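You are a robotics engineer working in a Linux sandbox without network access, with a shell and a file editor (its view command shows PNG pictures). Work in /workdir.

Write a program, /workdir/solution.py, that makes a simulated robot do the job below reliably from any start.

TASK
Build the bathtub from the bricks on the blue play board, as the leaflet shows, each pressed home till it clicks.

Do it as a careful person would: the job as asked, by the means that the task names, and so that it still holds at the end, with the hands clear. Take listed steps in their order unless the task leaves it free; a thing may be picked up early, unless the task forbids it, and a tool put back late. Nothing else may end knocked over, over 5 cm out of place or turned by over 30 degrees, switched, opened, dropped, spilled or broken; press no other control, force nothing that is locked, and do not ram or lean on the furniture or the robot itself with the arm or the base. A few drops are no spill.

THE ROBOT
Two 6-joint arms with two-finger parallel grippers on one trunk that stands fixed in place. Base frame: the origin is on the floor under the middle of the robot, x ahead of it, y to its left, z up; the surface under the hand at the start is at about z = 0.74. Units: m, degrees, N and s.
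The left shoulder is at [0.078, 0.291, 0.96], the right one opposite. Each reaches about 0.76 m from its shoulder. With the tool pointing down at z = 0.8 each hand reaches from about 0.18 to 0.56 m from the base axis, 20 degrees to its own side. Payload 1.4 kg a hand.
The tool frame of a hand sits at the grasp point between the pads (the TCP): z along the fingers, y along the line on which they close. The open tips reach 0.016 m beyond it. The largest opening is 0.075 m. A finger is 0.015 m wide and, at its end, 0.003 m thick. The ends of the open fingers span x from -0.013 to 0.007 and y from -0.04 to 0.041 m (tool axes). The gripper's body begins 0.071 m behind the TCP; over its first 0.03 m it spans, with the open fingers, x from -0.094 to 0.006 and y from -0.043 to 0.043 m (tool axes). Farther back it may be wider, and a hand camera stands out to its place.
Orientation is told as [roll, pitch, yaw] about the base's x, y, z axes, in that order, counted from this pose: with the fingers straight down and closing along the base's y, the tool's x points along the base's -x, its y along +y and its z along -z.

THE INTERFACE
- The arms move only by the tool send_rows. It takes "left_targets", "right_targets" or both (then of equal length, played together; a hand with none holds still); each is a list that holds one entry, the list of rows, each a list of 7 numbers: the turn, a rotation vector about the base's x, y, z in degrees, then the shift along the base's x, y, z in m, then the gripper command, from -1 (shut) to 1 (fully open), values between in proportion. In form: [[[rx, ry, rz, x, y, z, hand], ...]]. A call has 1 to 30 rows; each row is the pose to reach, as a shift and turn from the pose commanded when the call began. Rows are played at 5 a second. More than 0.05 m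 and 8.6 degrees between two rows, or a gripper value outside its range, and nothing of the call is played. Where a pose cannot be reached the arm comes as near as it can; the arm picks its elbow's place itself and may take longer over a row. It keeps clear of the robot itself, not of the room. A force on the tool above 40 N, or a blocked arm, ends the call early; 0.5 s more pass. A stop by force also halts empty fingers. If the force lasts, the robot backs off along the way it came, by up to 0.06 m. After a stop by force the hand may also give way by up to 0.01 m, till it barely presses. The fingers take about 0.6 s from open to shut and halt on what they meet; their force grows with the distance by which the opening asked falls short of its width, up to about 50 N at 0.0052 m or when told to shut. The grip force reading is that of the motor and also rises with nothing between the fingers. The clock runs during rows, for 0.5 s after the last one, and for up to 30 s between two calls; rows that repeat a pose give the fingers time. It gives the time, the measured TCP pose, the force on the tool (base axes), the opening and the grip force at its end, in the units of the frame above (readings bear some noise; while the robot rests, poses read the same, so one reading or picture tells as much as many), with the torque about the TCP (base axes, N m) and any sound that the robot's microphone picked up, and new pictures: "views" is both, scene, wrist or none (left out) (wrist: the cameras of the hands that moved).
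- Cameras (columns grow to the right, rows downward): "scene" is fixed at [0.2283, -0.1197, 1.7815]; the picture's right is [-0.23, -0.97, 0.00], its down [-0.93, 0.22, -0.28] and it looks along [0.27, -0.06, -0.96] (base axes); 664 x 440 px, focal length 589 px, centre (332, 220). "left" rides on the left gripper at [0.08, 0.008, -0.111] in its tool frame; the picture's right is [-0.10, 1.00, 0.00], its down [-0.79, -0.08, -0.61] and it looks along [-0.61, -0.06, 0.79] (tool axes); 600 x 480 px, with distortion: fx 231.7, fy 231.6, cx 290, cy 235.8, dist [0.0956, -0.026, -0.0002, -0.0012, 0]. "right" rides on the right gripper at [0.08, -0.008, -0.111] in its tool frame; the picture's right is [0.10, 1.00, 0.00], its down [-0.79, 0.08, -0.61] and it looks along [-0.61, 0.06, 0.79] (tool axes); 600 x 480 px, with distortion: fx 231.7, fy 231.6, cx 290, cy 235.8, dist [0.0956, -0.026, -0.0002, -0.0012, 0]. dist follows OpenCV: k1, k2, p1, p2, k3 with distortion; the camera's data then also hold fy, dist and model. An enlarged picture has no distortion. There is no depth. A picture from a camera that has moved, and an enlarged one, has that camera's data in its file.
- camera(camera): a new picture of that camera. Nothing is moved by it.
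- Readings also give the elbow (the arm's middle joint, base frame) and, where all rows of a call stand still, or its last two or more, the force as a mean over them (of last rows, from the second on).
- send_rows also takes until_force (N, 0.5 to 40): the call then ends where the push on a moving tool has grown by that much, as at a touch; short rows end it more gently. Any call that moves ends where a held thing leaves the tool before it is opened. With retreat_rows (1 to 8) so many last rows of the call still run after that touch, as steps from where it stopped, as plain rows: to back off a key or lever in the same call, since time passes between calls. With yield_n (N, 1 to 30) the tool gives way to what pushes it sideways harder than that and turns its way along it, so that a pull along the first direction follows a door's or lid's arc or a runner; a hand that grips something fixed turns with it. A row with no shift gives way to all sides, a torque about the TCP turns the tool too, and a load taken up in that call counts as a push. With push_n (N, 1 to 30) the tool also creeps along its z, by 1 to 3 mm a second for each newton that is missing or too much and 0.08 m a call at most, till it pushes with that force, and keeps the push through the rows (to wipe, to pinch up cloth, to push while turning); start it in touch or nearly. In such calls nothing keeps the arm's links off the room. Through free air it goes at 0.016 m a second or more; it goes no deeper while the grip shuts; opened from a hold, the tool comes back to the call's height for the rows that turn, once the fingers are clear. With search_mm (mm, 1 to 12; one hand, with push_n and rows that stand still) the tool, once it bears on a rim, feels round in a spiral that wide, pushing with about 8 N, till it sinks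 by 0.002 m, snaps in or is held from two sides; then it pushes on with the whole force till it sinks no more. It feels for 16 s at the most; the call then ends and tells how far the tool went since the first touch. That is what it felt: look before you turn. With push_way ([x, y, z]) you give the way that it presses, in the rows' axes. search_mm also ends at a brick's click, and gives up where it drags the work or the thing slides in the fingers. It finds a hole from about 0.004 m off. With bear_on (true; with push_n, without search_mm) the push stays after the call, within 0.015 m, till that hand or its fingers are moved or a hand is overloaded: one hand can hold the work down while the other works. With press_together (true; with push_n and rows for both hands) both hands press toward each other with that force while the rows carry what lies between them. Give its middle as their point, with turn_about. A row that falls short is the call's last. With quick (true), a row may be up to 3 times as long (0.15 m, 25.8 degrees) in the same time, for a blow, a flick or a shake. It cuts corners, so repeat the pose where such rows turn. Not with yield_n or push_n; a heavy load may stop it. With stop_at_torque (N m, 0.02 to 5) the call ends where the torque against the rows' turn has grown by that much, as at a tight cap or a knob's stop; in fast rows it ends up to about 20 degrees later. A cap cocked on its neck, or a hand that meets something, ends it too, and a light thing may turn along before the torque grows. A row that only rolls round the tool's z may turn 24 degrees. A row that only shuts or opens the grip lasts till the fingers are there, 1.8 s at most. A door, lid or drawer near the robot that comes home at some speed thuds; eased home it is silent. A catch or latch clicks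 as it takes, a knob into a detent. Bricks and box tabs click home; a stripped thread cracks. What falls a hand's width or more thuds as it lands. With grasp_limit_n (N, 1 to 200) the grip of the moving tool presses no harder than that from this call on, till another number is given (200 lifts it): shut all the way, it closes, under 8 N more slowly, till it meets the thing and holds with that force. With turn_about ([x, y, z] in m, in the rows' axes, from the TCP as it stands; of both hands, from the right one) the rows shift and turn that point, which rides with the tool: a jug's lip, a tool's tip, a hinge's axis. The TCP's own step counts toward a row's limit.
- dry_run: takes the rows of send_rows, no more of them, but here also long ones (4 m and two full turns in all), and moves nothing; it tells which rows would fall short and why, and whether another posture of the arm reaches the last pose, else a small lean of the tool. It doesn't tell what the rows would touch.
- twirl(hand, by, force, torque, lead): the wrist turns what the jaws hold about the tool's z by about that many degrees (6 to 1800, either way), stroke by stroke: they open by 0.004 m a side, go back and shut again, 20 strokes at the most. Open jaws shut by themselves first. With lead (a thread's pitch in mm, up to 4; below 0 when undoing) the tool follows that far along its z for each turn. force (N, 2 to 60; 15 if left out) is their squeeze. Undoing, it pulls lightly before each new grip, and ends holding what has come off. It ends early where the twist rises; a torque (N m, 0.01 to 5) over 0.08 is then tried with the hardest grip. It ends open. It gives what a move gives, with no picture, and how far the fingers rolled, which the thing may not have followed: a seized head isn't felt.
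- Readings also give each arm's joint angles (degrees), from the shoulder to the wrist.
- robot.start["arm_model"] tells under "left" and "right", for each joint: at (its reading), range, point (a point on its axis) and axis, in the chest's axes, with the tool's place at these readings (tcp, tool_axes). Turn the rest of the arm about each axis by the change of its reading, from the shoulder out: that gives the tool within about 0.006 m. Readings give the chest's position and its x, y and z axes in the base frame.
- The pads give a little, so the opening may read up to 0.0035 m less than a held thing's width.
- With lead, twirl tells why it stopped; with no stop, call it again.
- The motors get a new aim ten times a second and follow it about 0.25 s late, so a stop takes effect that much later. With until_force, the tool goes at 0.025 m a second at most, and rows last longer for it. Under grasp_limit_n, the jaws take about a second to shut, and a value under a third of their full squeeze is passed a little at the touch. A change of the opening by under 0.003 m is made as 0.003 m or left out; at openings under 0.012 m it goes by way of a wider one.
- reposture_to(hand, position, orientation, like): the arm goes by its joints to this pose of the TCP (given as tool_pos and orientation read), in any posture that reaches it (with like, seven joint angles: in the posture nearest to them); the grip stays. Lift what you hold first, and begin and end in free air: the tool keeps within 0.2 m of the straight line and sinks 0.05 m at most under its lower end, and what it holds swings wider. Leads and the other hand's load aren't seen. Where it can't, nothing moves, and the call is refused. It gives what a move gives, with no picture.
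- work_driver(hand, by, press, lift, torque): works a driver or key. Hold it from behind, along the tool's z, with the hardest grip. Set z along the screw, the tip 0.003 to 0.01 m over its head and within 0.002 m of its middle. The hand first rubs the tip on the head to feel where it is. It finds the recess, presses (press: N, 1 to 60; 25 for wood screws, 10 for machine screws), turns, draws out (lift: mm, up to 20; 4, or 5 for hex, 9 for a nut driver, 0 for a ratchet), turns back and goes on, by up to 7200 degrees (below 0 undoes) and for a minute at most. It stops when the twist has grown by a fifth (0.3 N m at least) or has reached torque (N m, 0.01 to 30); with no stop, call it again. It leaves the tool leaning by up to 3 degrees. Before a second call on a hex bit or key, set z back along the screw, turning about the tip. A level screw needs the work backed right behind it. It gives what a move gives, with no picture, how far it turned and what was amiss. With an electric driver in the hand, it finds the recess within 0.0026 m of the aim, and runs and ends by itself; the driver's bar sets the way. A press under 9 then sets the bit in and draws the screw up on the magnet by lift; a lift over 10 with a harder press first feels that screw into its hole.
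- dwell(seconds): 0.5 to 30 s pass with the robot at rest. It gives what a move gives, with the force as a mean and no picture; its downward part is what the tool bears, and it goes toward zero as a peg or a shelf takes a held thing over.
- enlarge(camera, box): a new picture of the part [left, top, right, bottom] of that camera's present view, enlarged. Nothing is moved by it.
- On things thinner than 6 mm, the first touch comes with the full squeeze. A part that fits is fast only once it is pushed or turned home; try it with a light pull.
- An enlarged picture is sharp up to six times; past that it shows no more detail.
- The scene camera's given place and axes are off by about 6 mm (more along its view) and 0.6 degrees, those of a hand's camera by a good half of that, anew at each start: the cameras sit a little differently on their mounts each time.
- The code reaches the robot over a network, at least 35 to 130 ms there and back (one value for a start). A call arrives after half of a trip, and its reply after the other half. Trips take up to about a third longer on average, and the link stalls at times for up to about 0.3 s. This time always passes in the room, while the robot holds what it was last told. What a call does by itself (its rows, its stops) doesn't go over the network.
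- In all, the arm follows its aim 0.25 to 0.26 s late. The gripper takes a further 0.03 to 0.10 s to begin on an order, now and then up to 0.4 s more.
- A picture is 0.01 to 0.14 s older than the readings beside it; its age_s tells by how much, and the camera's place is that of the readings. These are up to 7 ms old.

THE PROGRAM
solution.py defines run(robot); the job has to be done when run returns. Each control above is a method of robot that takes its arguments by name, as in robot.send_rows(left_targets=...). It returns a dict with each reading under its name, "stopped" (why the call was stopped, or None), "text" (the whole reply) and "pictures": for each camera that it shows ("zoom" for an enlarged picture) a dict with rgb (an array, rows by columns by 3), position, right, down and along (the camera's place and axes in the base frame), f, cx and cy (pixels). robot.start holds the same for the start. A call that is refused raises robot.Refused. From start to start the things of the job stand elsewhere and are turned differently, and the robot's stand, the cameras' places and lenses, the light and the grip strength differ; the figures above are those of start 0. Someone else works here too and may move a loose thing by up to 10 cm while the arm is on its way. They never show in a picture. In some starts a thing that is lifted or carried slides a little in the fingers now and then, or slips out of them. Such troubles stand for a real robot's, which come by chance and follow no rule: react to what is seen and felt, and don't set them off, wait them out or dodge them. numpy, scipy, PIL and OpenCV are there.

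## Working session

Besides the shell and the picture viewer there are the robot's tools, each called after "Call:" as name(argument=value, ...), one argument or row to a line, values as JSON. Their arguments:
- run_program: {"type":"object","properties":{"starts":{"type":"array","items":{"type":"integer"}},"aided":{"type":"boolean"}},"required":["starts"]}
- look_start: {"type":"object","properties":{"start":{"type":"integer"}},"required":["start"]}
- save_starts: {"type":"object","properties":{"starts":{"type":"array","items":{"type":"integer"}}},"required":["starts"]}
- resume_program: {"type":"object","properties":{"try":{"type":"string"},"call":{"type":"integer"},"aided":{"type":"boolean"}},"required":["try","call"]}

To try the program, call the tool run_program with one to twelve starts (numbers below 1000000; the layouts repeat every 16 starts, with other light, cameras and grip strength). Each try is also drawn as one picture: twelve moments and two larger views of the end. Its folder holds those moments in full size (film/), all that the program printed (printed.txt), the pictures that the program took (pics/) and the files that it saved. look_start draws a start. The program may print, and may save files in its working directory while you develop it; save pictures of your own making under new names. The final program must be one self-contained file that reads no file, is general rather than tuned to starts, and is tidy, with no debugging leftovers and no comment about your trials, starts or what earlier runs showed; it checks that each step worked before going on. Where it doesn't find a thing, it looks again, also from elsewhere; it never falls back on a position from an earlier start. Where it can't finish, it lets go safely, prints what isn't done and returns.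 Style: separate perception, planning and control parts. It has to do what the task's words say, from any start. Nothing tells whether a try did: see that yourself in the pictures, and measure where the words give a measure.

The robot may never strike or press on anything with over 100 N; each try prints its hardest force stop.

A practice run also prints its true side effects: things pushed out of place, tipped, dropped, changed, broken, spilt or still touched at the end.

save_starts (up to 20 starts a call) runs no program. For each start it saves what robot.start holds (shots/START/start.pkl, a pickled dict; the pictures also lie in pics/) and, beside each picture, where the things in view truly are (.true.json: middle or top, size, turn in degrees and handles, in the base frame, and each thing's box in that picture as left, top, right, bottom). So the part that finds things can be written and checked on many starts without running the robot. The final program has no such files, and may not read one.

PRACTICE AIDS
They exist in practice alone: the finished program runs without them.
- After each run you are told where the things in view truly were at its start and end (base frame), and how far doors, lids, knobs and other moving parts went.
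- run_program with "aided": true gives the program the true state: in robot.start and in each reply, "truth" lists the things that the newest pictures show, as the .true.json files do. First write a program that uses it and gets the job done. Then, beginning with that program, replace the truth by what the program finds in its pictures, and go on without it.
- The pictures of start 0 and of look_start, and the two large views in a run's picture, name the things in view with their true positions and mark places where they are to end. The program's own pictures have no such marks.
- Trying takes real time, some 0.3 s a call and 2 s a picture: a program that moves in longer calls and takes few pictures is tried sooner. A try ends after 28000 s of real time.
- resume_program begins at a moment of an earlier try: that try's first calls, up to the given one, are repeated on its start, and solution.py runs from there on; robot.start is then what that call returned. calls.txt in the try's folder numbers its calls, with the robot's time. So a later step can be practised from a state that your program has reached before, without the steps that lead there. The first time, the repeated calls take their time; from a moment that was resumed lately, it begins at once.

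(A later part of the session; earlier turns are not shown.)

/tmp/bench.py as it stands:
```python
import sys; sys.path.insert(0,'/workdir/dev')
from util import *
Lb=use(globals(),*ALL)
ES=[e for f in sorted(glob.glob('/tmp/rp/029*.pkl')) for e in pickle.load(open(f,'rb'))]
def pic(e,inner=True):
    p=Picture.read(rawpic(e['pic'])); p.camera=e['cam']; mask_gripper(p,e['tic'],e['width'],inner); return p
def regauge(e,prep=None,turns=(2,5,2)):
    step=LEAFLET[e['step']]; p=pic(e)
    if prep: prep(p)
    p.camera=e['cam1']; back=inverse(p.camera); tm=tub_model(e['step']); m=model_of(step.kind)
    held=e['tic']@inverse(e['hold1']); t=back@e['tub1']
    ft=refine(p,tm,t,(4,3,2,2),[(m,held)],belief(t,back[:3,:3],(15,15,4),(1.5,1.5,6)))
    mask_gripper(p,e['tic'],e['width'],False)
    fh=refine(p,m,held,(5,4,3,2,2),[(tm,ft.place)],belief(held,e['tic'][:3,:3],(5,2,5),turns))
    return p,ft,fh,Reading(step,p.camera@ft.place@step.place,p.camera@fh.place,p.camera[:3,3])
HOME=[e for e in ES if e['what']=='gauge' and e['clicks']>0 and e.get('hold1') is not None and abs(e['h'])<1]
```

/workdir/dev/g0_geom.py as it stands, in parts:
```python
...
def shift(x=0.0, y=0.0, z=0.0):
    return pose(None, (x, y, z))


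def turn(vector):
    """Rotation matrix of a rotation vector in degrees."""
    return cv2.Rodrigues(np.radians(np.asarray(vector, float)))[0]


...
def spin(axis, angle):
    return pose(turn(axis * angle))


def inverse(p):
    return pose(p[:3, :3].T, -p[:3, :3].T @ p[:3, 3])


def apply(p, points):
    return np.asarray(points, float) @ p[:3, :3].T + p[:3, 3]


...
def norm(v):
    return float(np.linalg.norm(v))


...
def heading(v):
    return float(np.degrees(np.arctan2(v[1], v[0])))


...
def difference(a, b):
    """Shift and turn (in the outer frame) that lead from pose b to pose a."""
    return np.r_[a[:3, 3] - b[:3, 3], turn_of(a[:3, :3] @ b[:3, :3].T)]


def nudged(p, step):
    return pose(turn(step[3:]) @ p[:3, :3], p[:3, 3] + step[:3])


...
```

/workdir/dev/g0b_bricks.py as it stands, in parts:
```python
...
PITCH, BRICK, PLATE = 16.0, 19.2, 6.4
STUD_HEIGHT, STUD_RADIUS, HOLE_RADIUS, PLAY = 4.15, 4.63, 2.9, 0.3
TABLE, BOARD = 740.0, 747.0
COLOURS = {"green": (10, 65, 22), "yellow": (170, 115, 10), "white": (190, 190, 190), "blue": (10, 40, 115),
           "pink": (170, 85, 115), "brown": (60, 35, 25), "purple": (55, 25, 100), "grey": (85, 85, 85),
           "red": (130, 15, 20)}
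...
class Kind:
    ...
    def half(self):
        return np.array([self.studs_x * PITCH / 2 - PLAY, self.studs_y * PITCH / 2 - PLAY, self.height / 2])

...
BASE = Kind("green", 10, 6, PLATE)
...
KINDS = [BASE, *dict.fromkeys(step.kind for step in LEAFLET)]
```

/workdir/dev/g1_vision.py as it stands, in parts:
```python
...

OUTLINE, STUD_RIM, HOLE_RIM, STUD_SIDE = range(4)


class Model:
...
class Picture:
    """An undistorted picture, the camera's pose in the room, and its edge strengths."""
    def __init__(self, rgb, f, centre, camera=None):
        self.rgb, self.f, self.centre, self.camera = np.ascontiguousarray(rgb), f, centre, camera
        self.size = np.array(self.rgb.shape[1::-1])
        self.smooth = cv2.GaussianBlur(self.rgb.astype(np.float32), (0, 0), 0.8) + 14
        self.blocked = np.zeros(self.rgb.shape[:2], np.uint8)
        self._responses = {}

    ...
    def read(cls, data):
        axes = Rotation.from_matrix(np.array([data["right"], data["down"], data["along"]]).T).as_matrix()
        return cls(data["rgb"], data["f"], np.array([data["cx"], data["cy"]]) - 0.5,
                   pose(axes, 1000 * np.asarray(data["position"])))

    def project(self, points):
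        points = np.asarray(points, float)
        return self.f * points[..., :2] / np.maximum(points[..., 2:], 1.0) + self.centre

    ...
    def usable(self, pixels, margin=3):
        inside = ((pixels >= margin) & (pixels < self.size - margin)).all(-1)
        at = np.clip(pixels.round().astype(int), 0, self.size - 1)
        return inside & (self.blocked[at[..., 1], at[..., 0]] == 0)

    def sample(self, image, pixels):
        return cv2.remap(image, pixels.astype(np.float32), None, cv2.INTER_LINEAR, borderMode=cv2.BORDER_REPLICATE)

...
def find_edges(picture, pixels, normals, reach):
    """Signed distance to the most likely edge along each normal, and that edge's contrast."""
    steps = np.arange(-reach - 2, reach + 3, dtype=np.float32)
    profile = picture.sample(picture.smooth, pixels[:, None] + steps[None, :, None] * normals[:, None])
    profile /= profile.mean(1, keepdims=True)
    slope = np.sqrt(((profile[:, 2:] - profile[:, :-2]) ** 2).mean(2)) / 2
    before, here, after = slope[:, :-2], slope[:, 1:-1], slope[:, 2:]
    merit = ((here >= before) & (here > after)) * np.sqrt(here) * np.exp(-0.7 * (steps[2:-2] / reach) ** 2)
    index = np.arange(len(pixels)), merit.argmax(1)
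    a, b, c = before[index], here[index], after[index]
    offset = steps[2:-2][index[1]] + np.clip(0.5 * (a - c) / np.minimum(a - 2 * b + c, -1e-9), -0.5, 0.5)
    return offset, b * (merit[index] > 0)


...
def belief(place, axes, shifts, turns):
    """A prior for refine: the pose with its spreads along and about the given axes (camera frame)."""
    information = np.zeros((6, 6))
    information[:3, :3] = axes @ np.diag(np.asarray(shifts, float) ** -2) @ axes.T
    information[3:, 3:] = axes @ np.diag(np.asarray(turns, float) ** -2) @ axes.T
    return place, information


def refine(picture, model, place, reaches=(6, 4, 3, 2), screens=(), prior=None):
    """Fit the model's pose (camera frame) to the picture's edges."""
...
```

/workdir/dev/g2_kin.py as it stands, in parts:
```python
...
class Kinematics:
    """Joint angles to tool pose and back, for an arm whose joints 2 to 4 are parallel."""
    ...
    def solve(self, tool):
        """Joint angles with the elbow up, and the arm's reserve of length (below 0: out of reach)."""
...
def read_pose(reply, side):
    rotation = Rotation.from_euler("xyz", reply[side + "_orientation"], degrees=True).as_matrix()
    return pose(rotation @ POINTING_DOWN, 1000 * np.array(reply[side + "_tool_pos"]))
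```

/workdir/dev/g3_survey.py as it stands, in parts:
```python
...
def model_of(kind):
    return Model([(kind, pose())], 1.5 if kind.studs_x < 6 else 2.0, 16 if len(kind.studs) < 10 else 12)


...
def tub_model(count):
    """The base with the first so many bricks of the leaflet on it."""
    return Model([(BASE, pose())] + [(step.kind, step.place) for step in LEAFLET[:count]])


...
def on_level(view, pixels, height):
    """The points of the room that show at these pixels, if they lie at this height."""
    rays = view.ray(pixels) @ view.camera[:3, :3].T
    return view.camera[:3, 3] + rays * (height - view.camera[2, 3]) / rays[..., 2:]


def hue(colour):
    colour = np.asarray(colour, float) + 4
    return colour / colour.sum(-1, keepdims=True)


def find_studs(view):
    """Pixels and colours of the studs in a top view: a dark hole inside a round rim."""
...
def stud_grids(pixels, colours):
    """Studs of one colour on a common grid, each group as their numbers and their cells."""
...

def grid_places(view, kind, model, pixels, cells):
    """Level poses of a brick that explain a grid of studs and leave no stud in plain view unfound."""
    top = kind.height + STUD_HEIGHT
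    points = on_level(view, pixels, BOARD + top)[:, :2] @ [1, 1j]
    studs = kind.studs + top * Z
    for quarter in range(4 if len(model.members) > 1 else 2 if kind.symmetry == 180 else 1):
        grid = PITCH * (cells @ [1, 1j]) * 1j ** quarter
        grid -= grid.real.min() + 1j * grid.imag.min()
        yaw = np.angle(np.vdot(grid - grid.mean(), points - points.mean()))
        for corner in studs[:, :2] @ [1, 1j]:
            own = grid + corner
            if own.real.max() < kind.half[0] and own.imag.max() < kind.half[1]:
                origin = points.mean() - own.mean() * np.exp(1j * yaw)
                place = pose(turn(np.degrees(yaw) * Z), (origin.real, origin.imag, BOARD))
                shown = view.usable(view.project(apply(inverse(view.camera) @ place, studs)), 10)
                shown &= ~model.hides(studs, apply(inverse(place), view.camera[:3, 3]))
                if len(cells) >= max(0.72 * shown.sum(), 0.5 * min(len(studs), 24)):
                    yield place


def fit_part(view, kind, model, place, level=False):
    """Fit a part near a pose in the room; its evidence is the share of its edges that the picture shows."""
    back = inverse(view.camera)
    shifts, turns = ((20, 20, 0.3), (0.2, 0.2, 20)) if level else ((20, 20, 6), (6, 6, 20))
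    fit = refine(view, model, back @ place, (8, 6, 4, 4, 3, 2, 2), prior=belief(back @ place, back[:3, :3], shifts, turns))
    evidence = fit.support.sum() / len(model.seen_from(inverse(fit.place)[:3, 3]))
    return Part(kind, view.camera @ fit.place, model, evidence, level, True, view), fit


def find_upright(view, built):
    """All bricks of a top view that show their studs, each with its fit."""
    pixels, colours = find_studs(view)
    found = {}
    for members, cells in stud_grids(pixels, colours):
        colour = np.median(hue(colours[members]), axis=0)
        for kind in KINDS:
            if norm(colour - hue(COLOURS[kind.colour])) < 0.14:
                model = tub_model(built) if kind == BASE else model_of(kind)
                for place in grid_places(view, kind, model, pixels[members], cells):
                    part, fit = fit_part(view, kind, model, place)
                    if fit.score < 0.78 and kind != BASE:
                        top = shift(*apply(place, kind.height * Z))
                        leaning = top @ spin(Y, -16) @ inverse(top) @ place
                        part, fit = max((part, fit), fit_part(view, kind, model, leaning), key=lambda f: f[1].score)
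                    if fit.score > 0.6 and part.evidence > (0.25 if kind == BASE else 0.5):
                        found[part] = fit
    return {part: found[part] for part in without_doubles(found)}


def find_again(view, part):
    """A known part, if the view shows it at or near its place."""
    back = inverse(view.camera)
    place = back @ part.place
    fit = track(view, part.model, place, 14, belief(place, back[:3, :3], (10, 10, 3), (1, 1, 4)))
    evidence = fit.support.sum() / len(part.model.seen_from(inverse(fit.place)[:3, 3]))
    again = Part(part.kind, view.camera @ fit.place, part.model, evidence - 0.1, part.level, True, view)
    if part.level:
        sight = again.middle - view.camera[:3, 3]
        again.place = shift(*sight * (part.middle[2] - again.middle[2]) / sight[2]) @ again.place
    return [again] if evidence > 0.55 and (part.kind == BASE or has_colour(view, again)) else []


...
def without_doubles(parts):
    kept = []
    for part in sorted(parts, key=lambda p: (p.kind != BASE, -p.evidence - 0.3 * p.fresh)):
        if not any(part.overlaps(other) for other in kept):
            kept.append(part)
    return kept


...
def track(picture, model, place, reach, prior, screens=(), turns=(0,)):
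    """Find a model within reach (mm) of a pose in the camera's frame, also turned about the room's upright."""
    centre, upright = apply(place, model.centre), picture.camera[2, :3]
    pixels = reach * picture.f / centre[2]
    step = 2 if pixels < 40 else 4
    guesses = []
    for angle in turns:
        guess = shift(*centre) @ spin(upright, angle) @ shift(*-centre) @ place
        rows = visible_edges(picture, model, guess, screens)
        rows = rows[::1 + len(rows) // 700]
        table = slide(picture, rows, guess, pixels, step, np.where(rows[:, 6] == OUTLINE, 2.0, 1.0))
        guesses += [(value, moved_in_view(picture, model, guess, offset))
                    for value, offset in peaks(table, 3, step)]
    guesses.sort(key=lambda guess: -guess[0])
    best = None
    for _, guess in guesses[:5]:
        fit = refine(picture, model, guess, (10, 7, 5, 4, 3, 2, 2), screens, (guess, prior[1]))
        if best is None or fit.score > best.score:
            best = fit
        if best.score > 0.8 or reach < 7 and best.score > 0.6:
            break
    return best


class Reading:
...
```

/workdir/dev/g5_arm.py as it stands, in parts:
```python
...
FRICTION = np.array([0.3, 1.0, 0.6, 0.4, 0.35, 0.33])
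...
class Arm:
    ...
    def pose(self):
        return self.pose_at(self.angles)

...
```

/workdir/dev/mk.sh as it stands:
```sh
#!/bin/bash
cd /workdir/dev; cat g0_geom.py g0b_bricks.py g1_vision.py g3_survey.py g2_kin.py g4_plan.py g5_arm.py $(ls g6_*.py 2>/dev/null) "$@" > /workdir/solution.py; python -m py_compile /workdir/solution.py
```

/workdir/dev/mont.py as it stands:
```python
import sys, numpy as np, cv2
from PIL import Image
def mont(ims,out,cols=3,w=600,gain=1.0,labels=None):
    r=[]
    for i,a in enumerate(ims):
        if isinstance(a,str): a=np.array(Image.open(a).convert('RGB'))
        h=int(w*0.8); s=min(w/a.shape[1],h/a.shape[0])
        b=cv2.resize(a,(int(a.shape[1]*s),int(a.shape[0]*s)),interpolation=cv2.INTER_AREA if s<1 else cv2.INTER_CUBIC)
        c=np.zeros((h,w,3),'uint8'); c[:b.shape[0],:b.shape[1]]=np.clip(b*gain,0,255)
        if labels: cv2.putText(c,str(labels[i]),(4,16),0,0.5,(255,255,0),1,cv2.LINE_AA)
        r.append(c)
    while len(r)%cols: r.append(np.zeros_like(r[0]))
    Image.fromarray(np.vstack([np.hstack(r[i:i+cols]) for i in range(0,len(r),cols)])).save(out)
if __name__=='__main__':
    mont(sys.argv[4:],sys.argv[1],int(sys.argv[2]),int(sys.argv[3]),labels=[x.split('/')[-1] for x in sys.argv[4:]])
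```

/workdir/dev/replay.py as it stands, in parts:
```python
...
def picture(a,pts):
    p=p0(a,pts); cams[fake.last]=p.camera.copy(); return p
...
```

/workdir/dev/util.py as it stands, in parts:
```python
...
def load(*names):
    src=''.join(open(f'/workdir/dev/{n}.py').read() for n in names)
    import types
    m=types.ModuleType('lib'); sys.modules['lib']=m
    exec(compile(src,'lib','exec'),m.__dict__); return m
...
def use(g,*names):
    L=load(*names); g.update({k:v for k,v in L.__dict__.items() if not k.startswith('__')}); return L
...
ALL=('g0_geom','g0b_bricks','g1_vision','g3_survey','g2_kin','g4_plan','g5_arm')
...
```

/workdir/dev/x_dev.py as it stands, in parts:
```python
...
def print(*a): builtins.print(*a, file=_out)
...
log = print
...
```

View /tmp/m.jpg

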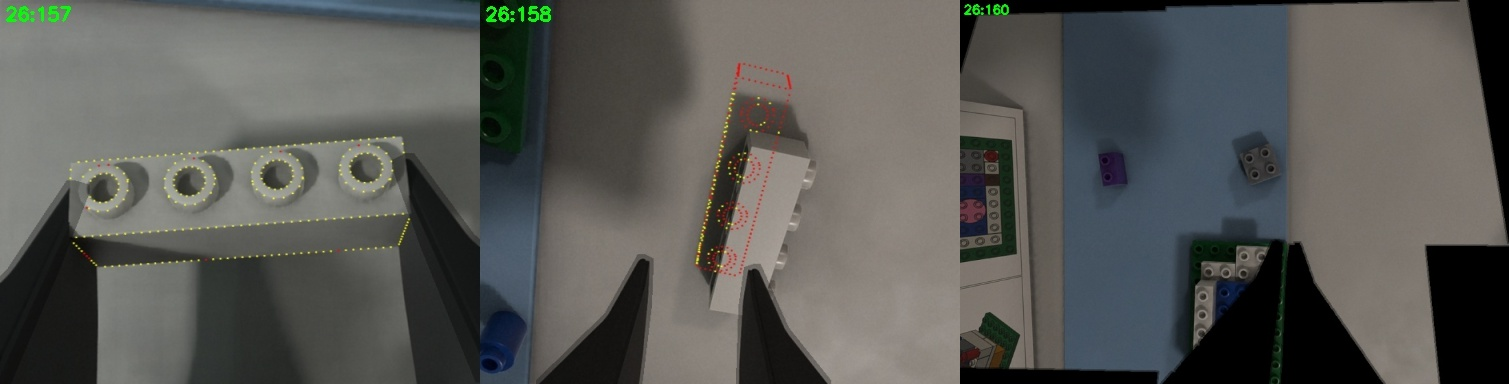

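```bash
cat > /tmp/of.py <<'E'
import sys; sys.path.insert(0,'/workdir/dev')
from util import *
use(globals(),*ALL)
def data(run):
    L=pickle.load(open(f'/workdir/runs/{run}/log.pkl','rb'))
    st=pickle.load(open(sorted(glob.glob(f'/workdir/runs/{run}/s0*.pkl'))[0],'rb'))['start']
    K={s:Kinematics(st['arm_model'][s],1000*np.array(st['chest position'])) for s in('left','right')}
    C={s:read_pose(st,s) for s in K}; ep={s:0 for s in K}; out=[]; Q={s:np.delete(st[s+'_joint angles'],2) for s in K}
    for i,(n,kw,r) in enumerate(L):
        if n!='send_rows': continue
        s=list(kw)[0].split('_')[0]; R=np.array(kw[s+'_targets'][0])
        P=[nudged(C[s],np.r_[x[3:6]*1000,x[:3]]) for x in R]; C[s]=P[-1]; q=np.delete(r[s+'_joint angles'],2)
        if r['stopped']: C[s]=read_pose(r,s); ep[s]+=1
        elif len(P)>=4 and norm(difference(P[-1],P[-2]))<1e-6 and r[s+'_tool_pos'][2]>0.785 and len(R)<30 and abs(r[s+'_ft_force'][2])<4:
            c=np.array([K[s].solve(p)[0] for p in P]); way=np.sign(c[-1]-c[-4])*(abs(c[-1]-c[-4])>0.8)*(abs(q-Q[s])>1.5)
            out.append((s,ep[s],i,P[-1],q,way,K[s],R[-1][6],r[s+'_gripper_width']))
        Q[s]=q
    return out
if __name__=='__main__':
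  from scipy.optimize import least_squares
  for run in sys.argv[1:]:
    D=data(run)
    for key in sorted({d[:2] for d in D}):
        S=[d for d in D if d[:2]==key]
        if len(S)<8: continue
        def res(x,cart):
            o=[]
            for s,e,i,P,q,way,K,_,_ in S:
                T=pose(P[:3,:3]@turn(x[3:6]),P[:3,3]+x[:3]) if cart else P
                c=K.solve(T)[0]-(0 if cart else x[:6]); o.append(((c-q-way*x[6:12])*abs(way)))
            return np.r_[np.concatenate(o),0.01*x[:6],0.1*(x[6:]-FRICTION)]
        for cart in (1,0):
            f=least_squares(res,np.r_[np.zeros(6),FRICTION],args=(cart,),loss='soft_l1',f_scale=.3); r=f.fun[:-12].reshape(-1,6)
            print(run[-2:],key,len(S),'cart' if cart else 'jnt ',f.x[:6].round(1),'fr',f.x[6:],'rms',np.sqrt((r**2).sum(0)/((r!=0).sum(0)+1e-9)))
E
python /tmp/of.py 029_start21 029_start22 029_start26 029_start27 029_start18
```

```text
21 ('left', 0) 45 cart [-0.9 -0.9 -3.8  0.2  0.5  0.3] fr [0.3  0.8  0.63 0.37 0.37 0.45] rms [0.1  0.45 0.97 0.72 0.24 0.17]
21 ('left', 0) 45 jnt  [-0.1 -0.4 -0.2 -0.  -0.1  0.1] fr [0.24 0.81 0.52 0.49 0.09 0.58] rms [0.14 0.49 1.17 0.79 0.38 0.15]
21 ('right', 0) 25 cart [ 0.7 -0.1 -0.3 -0.  -0.1  0.1] fr [0.2  0.79 0.54 0.4  0.44 0.35] rms [0.13 0.17 0.29 0.28 0.11 0.11]
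21 ('right', 0) 25 jnt  [-0.  -0.1  0.  -0.   0.  -0. ] fr [0.21 0.79 0.46 0.33 0.44 0.31] rms [0.12 0.21 0.35 0.3  0.   0.1 ]
21 ('right', 1) 67 cart [ 0.7 -0.7 -4.1  0.3 -0.  -0. ] fr [0.28 0.81 0.46 0.41 0.58 0.4 ] rms [0.12 0.2  0.36 0.29 0.04 0.14]
21 ('right', 1) 67 jnt  [ 0.  -0.5 -0.2  0.7 -0.2  0.1] fr [0.33 0.82 0.38 0.42 0.63 0.39] rms [0.14 0.31 0.45 0.43 0.11 0.17]
21 ('right', 3) 17 cart [  2.8   0.1 -13.4   0.2   0.2  -0.2] fr [0.2  0.73 0.51 0.39 0.87 0.42] rms [0.09 0.14 0.25 0.23 0.48 0.1 ]
21 ('right', 3) 17 jnt  [-0.  -0.8 -2.   2.7  0.2  0.1] fr [0.35 0.98 0.74 0.39 0.95 0.16] rms [0.2  0.22 0.61 0.52 0.28 0.18]
22 ('left', 0) 25 cart [ 0.9  0.3 -0.2 -0.2 -0.1  0.3] fr [0.26 0.91 0.45 0.25 0.36 0.41] rms [0.19 0.36 0.55 0.49 0.37 0.4 ]
22 ('left', 0) 25 jnt  [-0.  -0.1  0.1  0.  -0.2  0.3] fr [0.37 0.85 0.44 0.27 0.47 0.3 ] rms [0.19 0.44 0.89 0.46 0.36 0.41]
22 ('right', 0) 22 cart [ 0.2  0.3 -0.4 -0.  -0.  -0. ] fr [0.23 0.77 0.62 0.37 0.44 0.33] rms [0.1  0.17 0.2  0.19 0.16 0.07]
22 ('right', 0) 22 jnt  [ 0.  -0.1 -0.   0.   0.2 -0. ] fr [0.25 0.76 0.57 0.37 0.41 0.32] rms [0.09 0.17 0.21 0.2  0.09 0.07]
22 ('right', 1) 14 cart [ 0.4 -0.9 -2.8  0.1 -0.1  0. ] fr [0.19 0.81 0.34 0.38 0.35 0.36] rms [0.07 0.21 0.09 0.11 0.   0.12]
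22 ('right', 1) 14 jnt  [ 0.  -0.2 -0.2  0.6  0.   0.1] fr [0.18 0.81 0.39 0.4  0.35 0.33] rms [0.05 0.22 0.24 0.22 0.   0.12]
22 ('right', 2) 19 cart [ 0.8 -0.7 -2.1  0.1 -0.2  0.2] fr [0.21 0.66 0.5  0.37 0.45 0.38] rms [0.09 0.25 0.28 0.39 0.11 0.2 ]
22 ('right', 2) 19 jnt  [ 0.1 -0.1 -0.2  0.1 -0.  -0.1] fr [0.25 0.73 0.5  0.67 0.53 0.29] rms [0.12 0.32 0.43 0.59 0.19 0.13]
26 ('left', 0) 26 cart [ 0.8 -0.7  1.1  0.2 -0.2  0. ] fr [0.25 0.98 0.59 0.4  0.45 0.41] rms [0.17 0.4  1.74 1.09 0.37 0.19]
26 ('left', 0) 26 jnt  [-0.1 -0.2  0.1 -0.3  0.1 -0. ] fr [0.3  0.88 0.54 0.42 0.38 0.37] rms [0.13 0.47 1.96 1.15 0.31 0.14]
26 ('right', 0) 26 cart [-0.3  0.8 -0.7  0.   0.1 -0.1] fr [0.17 0.8  0.48 0.31 0.5  0.3 ] rms [0.08 0.16 0.23 0.19 0.03 0.16]
26 ('right', 0) 26 jnt  [-0.1 -0.1 -0.1  0.  -0.  -0. ] fr [0.18 0.78 0.4  0.32 0.5  0.31] rms [0.07 0.18 0.27 0.21 0.   0.16]
26 ('right', 1) 15 cart [-0.1 -0.8 -4.1  0.2  0.1  0. ] fr [0.15 0.74 0.37 0.33 0.48 0.34] rms [0.06 0.17 0.21 0.2  0.11 0.07]
26 ('right', 1) 15 jnt  [ 0.1 -0.6 -0.2  0.5 -0.3  0. ] fr [0.16 0.78 0.38 0.39 0.35 0.38] rms [0.   0.16 0.2  0.31 0.1  0.11]
26 ('right', 2) 18 cart [ 0.8 -0.2 -3.3  0.1 -0.1 -0. ] fr [0.25 0.78 0.4  0.13 0.4  0.37] rms [0.13 0.18 0.12 0.19 0.03 0.11]
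26 ('right', 2) 18 jnt  [-0.1 -0.3 -0.3  0.6  0.1  0. ] fr [0.28 0.72 0.33 0.13 0.49 0.34] rms [0.08 0.26 0.27 0.24 0.   0.12]
27 ('left', 0) 23 cart [-0.2 -0.5 -0.6 -0.2 -0.1  0.3] fr [0.33 0.99 0.86 0.38 0.46 0.33] rms [0.17 0.56 0.9  0.5  0.22 0.2 ]
27 ('left', 0) 23 jnt  [-0.1 -0.  -0.2  0.3 -0.2  0.2] fr [0.39 0.95 0.76 0.28 0.56 0.25] rms [0.13 0.59 1.14 0.62 0.14 0.18]
27 ('right', 0) 43 cart [-0.6  0.1 -0.2  0.   0.1 -0. ] fr [0.21 0.89 0.46 0.25 0.58 0.39] rms [0.15 0.34 0.57 0.43 0.08 0.18]
27 ('right', 0) 43 jnt  [-0.   0.1 -0.3  0.1  0.1  0. ] fr [0.19 0.88 0.39 0.23 0.5  0.4 ] rms [0.14 0.34 0.53 0.45 0.02 0.19]
27 ('right', 1) 18 cart [ 0.9 -1.1 -2.8  0.3 -0.2  0.1] fr [0.16 0.76 0.55 0.38 0.43 0.47] rms [0.1  0.15 0.37 0.32 0.11 0.18]
27 ('right', 1) 18 jnt  [ 0.1 -0.1 -0.6  0.6 -0.1 -0.1] fr [0.22 0.92 0.83 0.31 0.6  0.38] rms [0.11 0.23 0.73 0.61 0.05 0.13]
18 ('left', 0) 27 cart [-0.4 -0.1  0.3 -0.   0.  -0. ] fr [0.3  0.89 0.5  0.41 0.28 0.33] rms [0.1  0.25 0.43 0.2  0.13 0.2 ]
18 ('left', 0) 27 jnt  [ 0.   0.  -0.1 -0.   0.1 -0. ] fr [0.27 0.86 0.53 0.4  0.28 0.35] rms [0.09 0.24 0.44 0.21 0.11 0.21]
18 ('right', 0) 86 cart [-0.3 -0.4  0.4 -0.2 -0.1  0.1] fr [0.22 0.77 0.4  0.34 0.51 0.33] rms [0.14 0.33 0.46 0.38 0.09 0.13]
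18 ('right', 0) 86 jnt  [ 0.   0.1 -0.1  0.   0.1  0. ] fr [0.2  0.8  0.52 0.36 0.49 0.33] rms [0.13 0.56 1.06 0.7  0.1  0.16]
```

```bash
cd /workdir; python - <<'E'
import pickle,glob,re,collections
C=collections.Counter(); ex={}
for f in sorted(glob.glob('runs/029_*/log.pkl')):
    for i,(n,kw,r) in enumerate(pickle.load(open(f,'rb'))):
        if n!='send_rows': continue
        for l in r['text'].split('\n'):
            k=re.sub(r'[-0-9.]+','#',l); k=re.sub(r'\[.*\]','[]',k)[:330]
            C[k]+=1; ex.setdefault(k,(f[-10:-8],i+1))
for k,v in C.items():
    if not re.match(r'(left|right)_',k) or v<1000: print(v,ex[k],k)
E
grep -l reposture runs/*/solution.py | head -3
```

```text
3214 ('16', 1) time: #
2484 ('16', 1) right joints allow a turn about the tool's z of: []
3214 ('16', 1) chest position: []
3214 ('16', 1) chest axes: []
730 ('16', 2) left joints allow a turn about the tool's z of: []
369 ('16', 44) left_mean force: []
369 ('16', 44) right_mean force: []
91 ('16', 86) heard: click
978 ('16', 208) stops so far: #, the hardest at # N
10 ('16', 208) stopped in row # (right hand): the force on the tool passed its limit at # N (the readings are from after the stop); the commanded pose is now the measured one
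1 ('16', 214) heard: thud
1 ('16', 258) right hand out of reach, approached as far as the arm can: row # (row #: the arm would meet the robot's body; short by # m and # degrees)
2 ('19', 596) stopped in row # (right hand): the held thing left the tool; the commanded pose is now the measured one
5 ('19', 676) heard: pop
5 ('21', 708) stopped in row # (right hand): the arm was blocked (hand on something outside); the commanded pose is now the measured one
1 ('21', 734) heard: pop, click, pop, pop
137 ('25', 692) stops so far: #
1 ('25', 943) heard: pop, pop
1 ('25', 945) right hand out of reach, approached as far as the arm can: row # (row #: joint # at its end (# is at the shoulder); short by # m and # degrees)
```

```bash
cd /workdir; ls pics/ | head -30; python -c "
from PIL import Image; im=Image.open('pics/leaf.png'); print(im.size)"
```

```text
a.png
leaf.png
m0.png
m1.png
m2.png
m3.png
t.png
(1992, 1320)
```

View /workdir/pics/leaf.png

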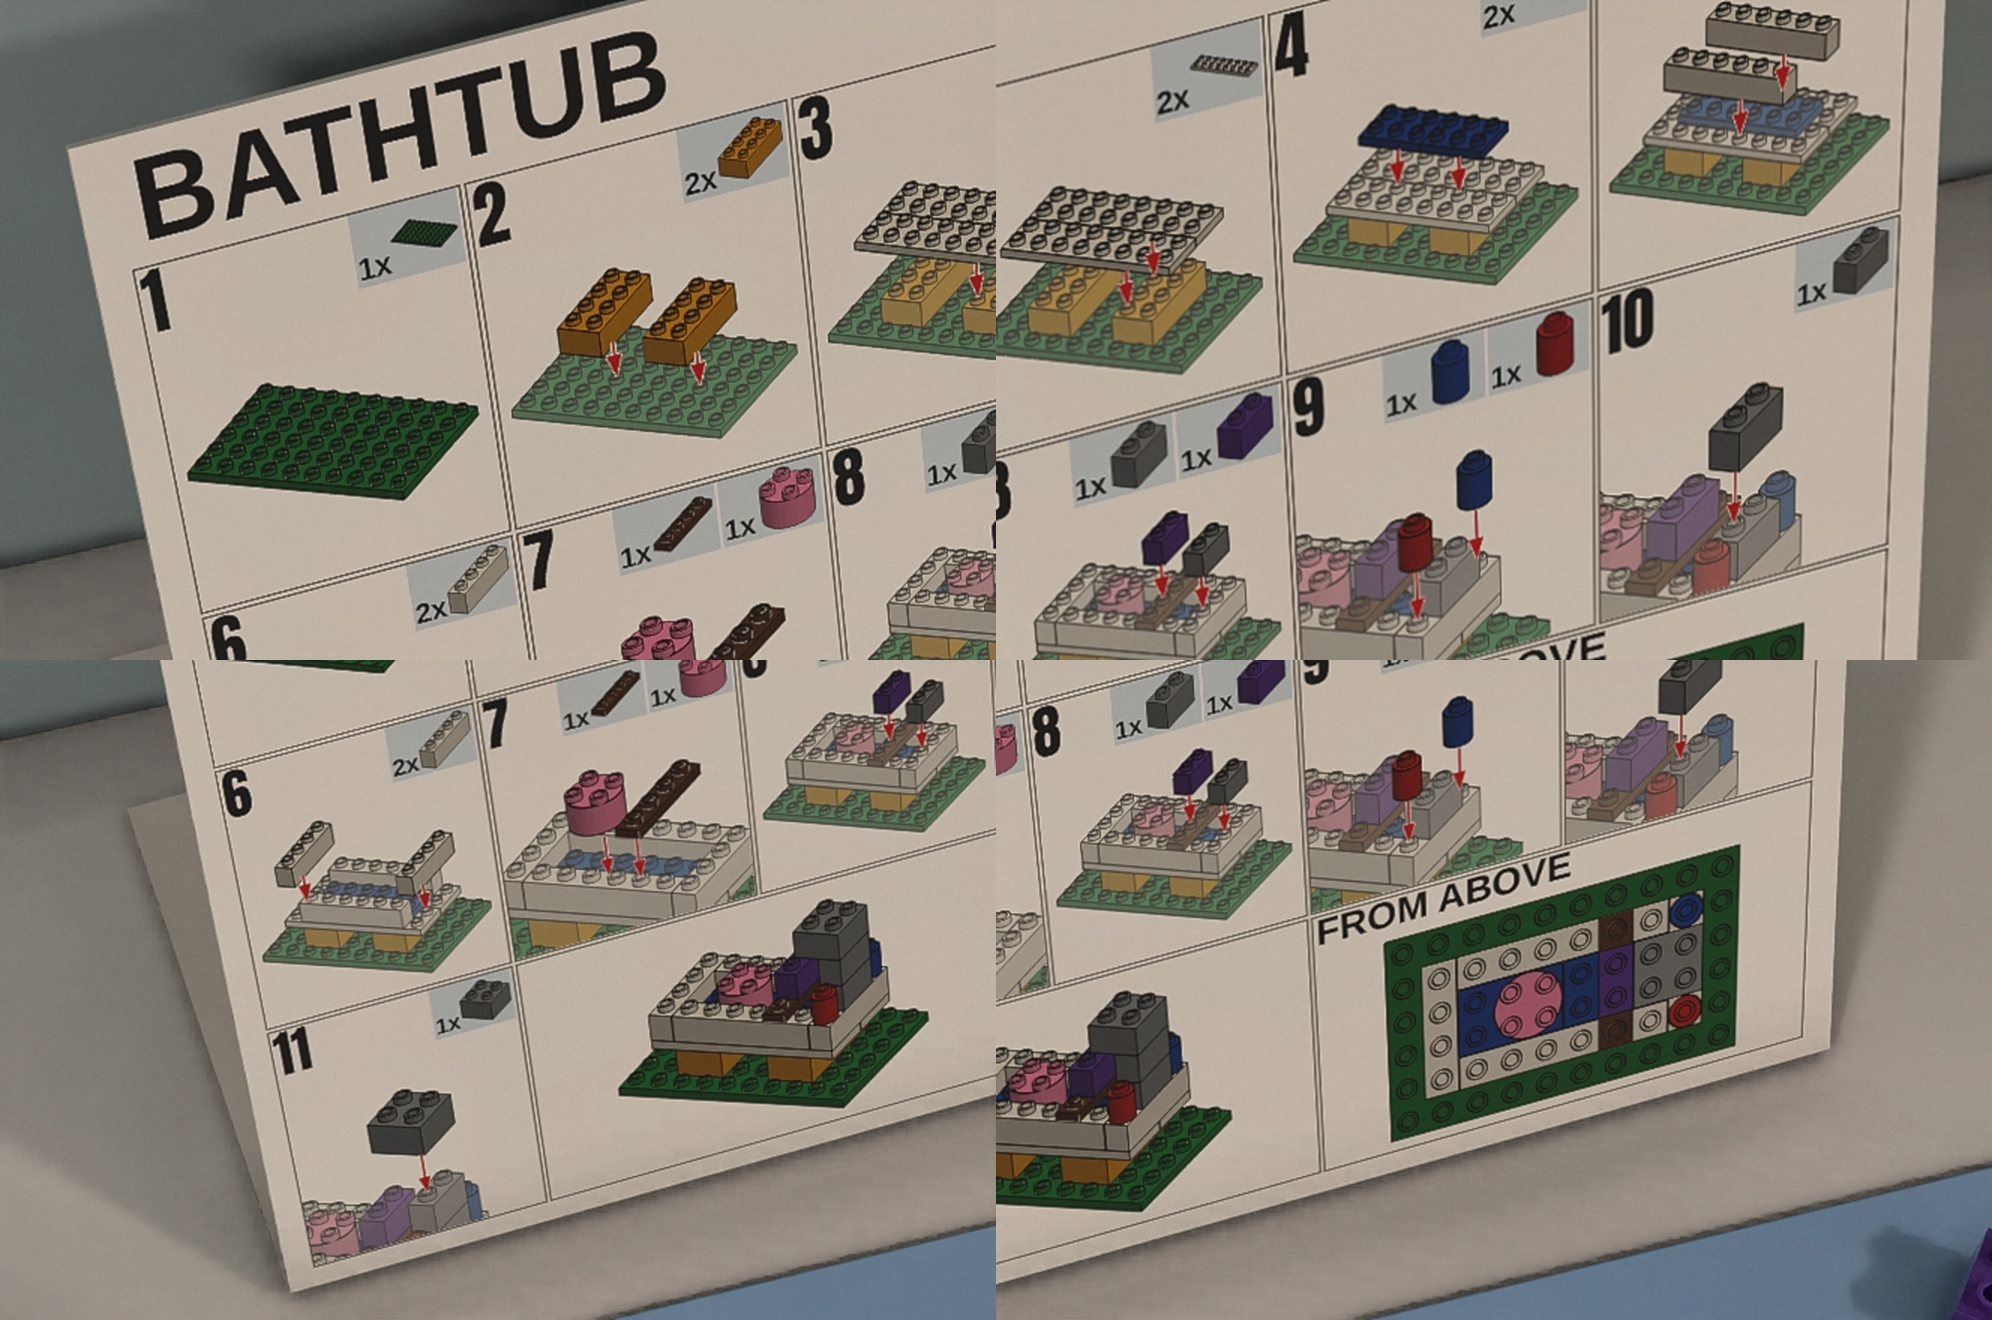

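```bash
cd /workdir/dev; cp -r /workdir/dev /workdir/dev_029; python - <<'E'
s=open('g1_vision.py').read()
s=s.replace('''        self.blocked = np.zeros(self.rgb.shape[:2], np.uint8)
''','''        self.light = cv2.GaussianBlur((self.rgb.astype(np.float32) + 14) ** GAMMA, (0, 0), 0.8)
        self.blocked = np.zeros(self.rgb.shape[:2], np.uint8)
''')
s=s.replace("OUTLINE, STUD_RIM, HOLE_RIM, STUD_SIDE = range(4)\n","OUTLINE, STUD_RIM, HOLE_RIM, STUD_SIDE = range(4)\nGAMMA = 2.2\n")
s=s.replace("profile = picture.sample(picture.smooth,","profile = picture.sample(picture.light,")
s=s.replace("** 2).mean(2)) / 2\n","** 2).mean(2)) / (2 * GAMMA)\n")
open('g1_vision.py','w').write(s)

s=open('g3_survey.py').read()
a=s.index('def grid_places'); b=s.index('def fit_part')
s=s[:a]+'''def grid_places(view, kind, pixels, cells):
    """Level poses of a brick that explain a grid of studs and leave no stud in plain view unfound."""
    top = kind.height + STUD_HEIGHT
    points = on_level(view, pixels, BOARD + top)[:, :2] @ [1, 1j]
    studs = kind.studs + top * Z
    for quarter in range(2 if kind.symmetry == 180 else 1):
        grid = PITCH * (cells @ [1, 1j]) * 1j ** quarter
        grid -= grid.real.min() + 1j * grid.imag.min()
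        yaw = np.angle(np.vdot(grid - grid.mean(), points - points.mean()))
        for corner in studs[:, :2] @ [1, 1j]:
            own = grid + corner
            if own.real.max() < kind.half[0] and own.imag.max() < kind.half[1]:
                origin = points.mean() - own.mean() * np.exp(1j * yaw)
                place = pose(turn(np.degrees(yaw) * Z), (origin.real, origin.imag, BOARD))
                shown = view.usable(view.project(apply(inverse(view.camera) @ place, studs)), 10)
                if len(cells) >= max(0.72 * shown.sum(), 0.5 * len(studs)):
                    yield place


def green_patches(view):
    """For each green area: its points in the room, and the direction of its straight sides."""
    colours = cv2.blur(view.rgb, (5, 5)).astype(np.float32) + 4
    green = (colours[..., 1] > 1.3 * np.maximum(colours[..., 0], colours[..., 2])) & (view.blocked == 0)
    green = cv2.morphologyEx(green.astype(np.uint8), cv2.MORPH_OPEN, np.ones((5, 5), np.uint8))
    count, labels = cv2.connectedComponents(cv2.dilate(green, np.ones((41, 41), np.uint8)))
    for label in range(1, count):
        rows, columns = np.nonzero(green * (labels == label))
        if len(rows) > 3000:
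            pixels = np.c_[columns, rows]
            hull = cv2.convexHull(pixels)[:, 0]
            rim = np.vstack([np.linspace(a, b, int(norm(b - a) / 4) + 1) for a, b in zip(hull, np.roll(hull, 1, 0))])
            rim = rim[(cv2.dilate(view.blocked, np.ones((11, 11), np.uint8)) == 0)[tuple(rim.astype(int).T[::-1])]]
            points, rim = on_level(view, pixels[::5], BOARD + PLATE), on_level(view, rim, BOARD + PLATE)

            def straightness(yaw):
                own = (rim @ turn(yaw * Z))[:, :2]
                return np.exp(-np.minimum(own - own.min(0), own.max(0) - own) / 1.5).sum()

            if len(rim) > 20:
                yield points, max(np.arange(0, 90, 0.5), key=straightness)


def base_places(points, yaw):
    """Level poses in which the base covers these points and is flush with them on two sides."""
    for axes in (turn(yaw * Z), turn((yaw + 90) * Z)):
        low, high = np.percentile(points @ axes, (0.2, 99.8), axis=0)
        spare = (BASE.half - (high - low) / 2)[:2]
        if spare.min() > -9:
            for offset in product(*[(-room, room) if room > 2.5 else (0,) for room in spare]):
                yield pose(axes, axes @ np.r_[(low + high)[:2] / 2 + offset, BOARD])


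'''+s[b:]
a=s.index('def find_upright'); b=s.index('def find_again')
s=s[:a]+'''def find_tub(view, built):
    """The base with so many bricks on it, found by its colour, with its fit."""
    model, back, found = tub_model(built), inverse(view.camera), []
    for points, yaw in green_patches(view):
        for place, half_turn in product(base_places(points, yaw), (0, 180)[:1 + (built > 0)]):
            place = back @ place @ spin(Z, half_turn)
            fit = track(view, model, place, 6, belief(place, back[:3, :3], (10, 10, 4), (2, 2, 4)))
            if fit.score > 0.45:
                found.append(fit_part(view, BASE, model, view.camera @ fit.place))
    found = [(part, fit) for part, fit in found if fit.score > 0.6 and part.evidence > 0.35]
    return sorted(found, key=lambda entry: -entry[1].score)[:1]


def find_upright(view, built):
    """The tub and all bricks of a top view that show their studs, each with its fit."""
    pixels, colours = find_studs(view)
    found = dict(find_tub(view, built))
    for members, cells in stud_grids(pixels, colours):
        colour = np.median(hue(colours[members]), axis=0)
        for kind in KINDS:
            if kind != BASE and norm(colour - hue(COLOURS[kind.colour])) < 0.14:
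                for place in grid_places(view, kind, pixels[members], cells):
                    part, fit = fit_part(view, kind, model_of(kind), place)
                    if fit.score < 0.78:
                        top = shift(*apply(place, kind.height * Z))
                        leaning = fit_part(view, kind, part.model, top @ spin(Y, -16) @ inverse(top) @ place)
                        part, fit = max((part, fit), leaning, key=lambda entry: entry[1].score)
                    if fit.score > 0.6 and part.evidence > 0.5:
                        found[part] = fit
    return {part: found[part] for part in without_doubles(found)}


'''+s[b:]
s=s.replace('''            break
    return best
''','''            break
    return best_of_neighbours(picture, model, best, prior, screens)


def best_of_neighbours(picture, model, fit, prior, screens):
    """Studs repeat, so a fit may be whole studs off: move it by a stud while that fits better."""
    kind = model.members[0][0]
    moves = [sign * PITCH * axis for axis, studs in ((X, kind.studs_x), (Y, kind.studs_y)) if studs > 1
             for sign in (-1, 1)]
    while fit.score > 0.35 and fit.weakest < 0.8 * fit.score:
        places = [fit.place @ shift(*move) for move in moves]
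        others = [refine(picture, model, place, (4, 2), screens, (place, prior[1])) for place in places]
        better = max(others, key=lambda other: other.score, default=fit)
        if better.score < fit.score + 0.015:
            break
        fit = refine(picture, model, better.place, (3, 2), screens, (better.place, prior[1]))
    return fit
''')
open('g3_survey.py','w').write(s)
E
cat > /tmp/tv.py <<'E'
import sys,re,time; sys.path.insert(0,'/workdir/dev')
from util import *
use(globals(),*ALL)
def views(run):
    built=0
    for l in open(f'/workdir/runs/{run}/out.txt'):
        if l.startswith('DONE'): built=int(l.split()[1])
        m=re.match(r'\[(\d+)\] view(.*)',l)
        if m:
            d=pickle.load(open(f'/workdir/runs/{run}/v{int(m[1]):03d}.pkl','rb')); v=Picture(d['rgb'],d['f'],d['centre'],d['camera']); v.blocked=d['blocked']
            yield int(m[1]),built,v,m[2]
if __name__=='__main__':
  for run in sys.argv[1:]:
    o=[]; t=time.time()
    for n,built,v,old in views(run):
        area=max([len(p)*5/4 for p,y in green_patches(v) if p[:,0].mean()<660],default=0)
        f=find_tub(v,built)
        if f: p,fit=f[0]; o.append('%d:b%d(%.0f,%.0f,%.0f|%d,%d)'%(n,built,*p.place[:2,3],heading(p.place[:3,0]),100*fit.score,100*p.evidence))
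        elif area>2500: o.append('%d:b%d-MISS%d'%(n,built,area/100))
    print(run[-2:],'%.0fs'%(time.time()-t),' '.join(o[:9]+o[9:][-5:]))
E
cd /workdir/runs; ls | grep 029_ | xargs -P2 -n6 python /tmp/tv.py
```

```text
16 11s 2:b0-MISS29 3:b0(452,-207,137|95,91) 4:b0-MISS26
17 17s 2:b0(507,-171,2|90,68) 3:b0(499,-160,3|92,92) 8:b0(502,-153,3|95,95) 9:b0(495,-162,3|87,56) 13:b0(499,-158,3|93,89) 14:b0(506,-175,2|89,68) 17:b0(495,-160,3|87,57) 18:b0(502,-153,3|95,95) 22:b0(508,-174,2|90,72) 29:b0(495,-163,3|87,57) 33:b0(499,-158,3|93,89) 34:b0(507,-174,2|89,71) 37:b0(494,-160,3|87,57) 38:b0(502,-152,3|95,95)
18 6s 2:b0(547,-173,177|91,57) 3:b0(551,-166,176|93,93) 4:b0-MISS46 78:b4(491,-135,91|86,86) 147:b8(486,-135,90|86,86) 209:b9(493,-130,-90|84,84) 292:b9(506,-114,-91|84,84)
19 20s 2:b0(448,-145,102|92,69) 3:b0(439,-139,104|91,73) 8:b0(443,-133,105|95,95) 9:b0-MISS36 13:b0(442,-136,104|91,71) 14:b0(448,-145,101|92,67) 17:b0-MISS35 18:b0(443,-132,105|96,95) 83:b3(491,-154,-93|85,62) 296:b10(492,-138,90|79,61) 303:b10(486,-139,90|79,62) 304:b10(480,-125,-87|81,79) 308:b10(483,-115,93|81,81) 312:b10-MISS95
20 20s 2:b0(507,-218,92|91,48) 3:b0(500,-224,90|93,93) 4:b0-MISS53 167:b7(483,-226,-91|87,87) 168:b7-MISS25 169:b7-MISS26 170:b7-MISS26
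21 46s 2:b0(557,-147,82|88,77) 3:b0(556,-143,85|88,88) 4:b0-MISS31 89:b4(489,-207,89|85,81) 196:b8(486,-209,90|84,80) 277:b12(485,-210,-90|81,76) 410:b13-MISS52 411:b13-MISS51 413:b13-MISS54 422:b13-MISS54 423:b13-MISS54 424:b13-MISS55 428:b13(325,-427,-103|71,56) 429:b13(321,-429,-103|75,74)
22 30s 3:b0(442,-268,178|94,94) 4:b0(446,-266,178|88,47) 13:b0(489,-257,90|93,93) 134:b7-MISS43 136:b7(488,-266,-90|84,38) 137:b7(489,-263,-90|83,48) 138:b7(487,-256,-90|82,44)
23 63s 2:b0(583,-153,9|92,56) 3:b0(576,-160,6|94,94) 4:b0-MISS43 12:b0(492,-171,92|90,67) 22:b0(492,-171,92|91,67) 261:b7(507,-159,-88|86,67) 262:b7-MISS36 266:b7(496,-162,-91|87,87) 268:b7(492,-180,-91|82,65) 278:b7(495,-153,-91|87,86) 282:b7(505,-157,-88|86,73) 283:b7-MISS33 288:b7(482,-142,-91|87,87) 289:b7(498,-163,-91|83,53)
24 43s 2:b0-MISS44 3:b0(564,-210,39|94,94) 4:b0(561,-210,39|93,68) 8:b0(565,-207,39|93,62) 9:b0(562,-211,39|94,94) 12:b0(560,-208,39|93,65) 13:b0(564,-208,39|94,94) 14:b0-MISS52 73:b3-MISS27 74:b3(495,-234,-90|69,69)
25 46s 2:b0(548,-192,59|84,44) 3:b0(551,-191,58|93,93) 4:b0(551,-191,58|91,44) 8:b0(549,-192,58|94,78) 9:b0(552,-192,58|93,93) 107:b5(489,-201,-90|86,86) 109:b5(485,-202,-88|81,48) 323:b12(486,-202,-89|80,80) 326:b12-MISS30 341:b12(484,-200,-89|80,80) 344:b12-MISS29 445:b14(499,-210,-89|77,77)
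26 24s 2:b0(508,-225,113|90,38) 3:b0(510,-224,115|97,97) 4:b0(505,-227,115|90,45) 159:b9(495,-225,-90|84,84) 161:b9(494,-227,-92|79,35) 162:b9-MISS32 163:b9-MISS31
27 36s 2:b0(508,-181,6|91,62) 3:b0(522,-169,6|95,95) 4:b0-MISS31 87:b4(486,-175,90|87,86) 155:b7(467,-188,-89|83,50) 156:b7(482,-176,-89|87,87) 160:b7(479,-178,-89|86,86) 162:b7(484,-175,-89|82,57) 167:b7(481,-178,-89|87,87)
```

```bash
cat > /tmp/b3.py <<'E'
exec(open('/tmp/bench.py').read())
import time
part=int(sys.argv[1]); S=[];t=time.time()
for e in [e for e in ES if e['what']=='sight'][part::2]:
    kind=KINDS[e['kind']]; model=tub_model(e['built']) if kind==BASE else model_of(kind); p=pic(e); back=inverse(p.camera)
    scr=[((tub_model(e['built']) if KINDS[k]==BASE else model_of(KINDS[k])),back@pl) for k,pl in e['others']]
    tilt=1.5 if e['level'] else 4; prior=belief(back@e['place'],back[:3,:3],(15,15,4),(tilt,tilt,6))
    f=track(p,model,back@e['place'],e['reach'],prior,scr,(0,-4,4) if e['reach']>10 and kind.studs_x>2 else (0,))
    if 'place1' in e:
        d=difference(f.place,inverse(e['cam1'])@e['place1']); S.append((e['kind'],f.score,f.weakest))
        if norm(d[:2])>2.5 or f.score<.6 or f.weakest<.5*f.score: print(e['run'][-2:],e['n'],str(kind)[:9],'%.2f/%.2f'%(f.score,f.weakest),d.round(0))
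    else: print(e['run'][-2:],e['n'],str(kind)[:9],'%.2f/%.2f'%(f.score,f.weakest),'OLD FAIL')
S=np.array(S); print(time.time()-t,len(S),[(str(KINDS[k])[:5],np.percentile(S[S[:,0]==k,1],(5,50)).round(2).tolist()) for k in range(13) if (S[:,0]==k).any()])
E
(python /tmp/b3.py 0 > /tmp/o0 &  python /tmp/b3.py 1 > /tmp/o1; wait); sort -k1,1n -k2,2n /tmp/o0 /tmp/o1 | tr -s ' ' | awk '{k=$1 $3; c[k]++; if(c[k]<=4) print}' | cut -c1-420 | head -70
```

```text
16 105 blue 2x3 0.38/0.36 OLD FAIL
16 111 blue 2x3 0.46/0.36 OLD FAIL
16 116 blue 2x3 0.50/0.47 [-0. -0. 1. 1. -2. -0.]
16 117 blue 2x3 0.46/0.36 OLD FAIL
19 80 white 2x8 0.91/0.86 [-16. -1. -1. 0. 0. 0.]
19 81 white 2x8 0.89/0.83 [ -1. -13. -10. -0. 0. -0.]
19 82 white 2x8 0.46/0.35 OLD FAIL
19 156 white 1x6 0.87/0.84 [-0. 13. 10. -0. 1. 0.]
19 292 pink 2x2 0.58/0.34 [-0. -0. 0. -0. -0. 0.]
19 295 pink 2x2 0.14/0.11 OLD FAIL
19 302 pink 2x2 0.30/0.26 OLD FAIL
19 311 green 6x1 0.81/0.45 OLD FAIL
21 409 green 6x1 0.79/0.61 OLD FAIL
22 10 yellow 2x 0.24/0.14 OLD FAIL
22 132 white 1x6 0.36/0.21 OLD FAIL
23 11 yellow 2x 0.23/0.10 OLD FAIL
23 21 yellow 2x 0.46/0.38 OLD FAIL
23 260 white 1x6 0.40/0.39 OLD FAIL
24 15 green 6x1 0.85/0.79 [ 2. -12. -10. -0. -0. -0.]
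24 16 green 6x1 0.85/0.77 [ 1. -13. -10. 0. -0. -0.]
24 17 green 6x1 0.85/0.77 [ 2. -13. -10. 0. 0. -0.]
24 18 green 6x1 0.85/0.76 [ 2. -13. -10. 0. 0. -0.]
24 72 white 2x8 0.31/0.20 OLD FAIL
25 142 white 1x6 0.82/0.77 [ -1. -6. -13. -0. 0. 0.]
25 143 white 1x6 0.73/0.66 [ -1. -6. -13. -0. 0. 0.]
25 144 white 1x6 0.76/0.70 [ -1. -6. -14. -0. -0. -0.]
25 145 white 1x6 0.76/0.68 [ -1. -6. -14. -0. -0. -0.]
25 405 blue 1x1 0.81/0.81 [-10. -39. -15. 2. 0. 0.]
26 40 white 2x8 0.92/0.91 [-16. -1. -1. 0. 0. 0.]
26 41 white 2x8 0.84/0.77 [-16. -1. -1. 0. 0. 0.]
26 42 white 2x8 0.86/0.80 [-16. -1. -1. 0. 0. 0.]
26 158 white 1x4 0.28/0.24 OLD FAIL
26.284245252609253 343 [('green', [0.66, 0.88]), ('yello', [0.79, 0.84]), ('white', [0.79, 0.87]), ('blue ', [0.74, 0.78]), ('white', [0.74, 0.83]), ('white', [0.72, 0.8]), ('pink ', [0.61, 0.69]), ('brown', [0.78, 0.81]), ('purpl', [0.75, 0.81]), ('grey ', [0.75, 0.76]), ('blue ', [0.72, 0.77]), ('grey ', [0.76, 0.76])]
26.84303379058838 341 [('green', [0.67, 0.87]), ('yello', [0.81, 0.84]), ('white', [0.8, 0.88]), ('blue ', [0.73, 0.79]), ('white', [0.73, 0.83]), ('white', [0.68, 0.79]), ('pink ', [0.63, 0.69]), ('brown', [0.78, 0.83]), ('purpl', [0.77, 0.83]), ('grey ', [0.77, 0.8]), ('blue ', [0.71, 0.79]), ('grey ', [0.74, 0.74])]
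27 153 white 1x6 0.61/0.51 OLD FAIL
```

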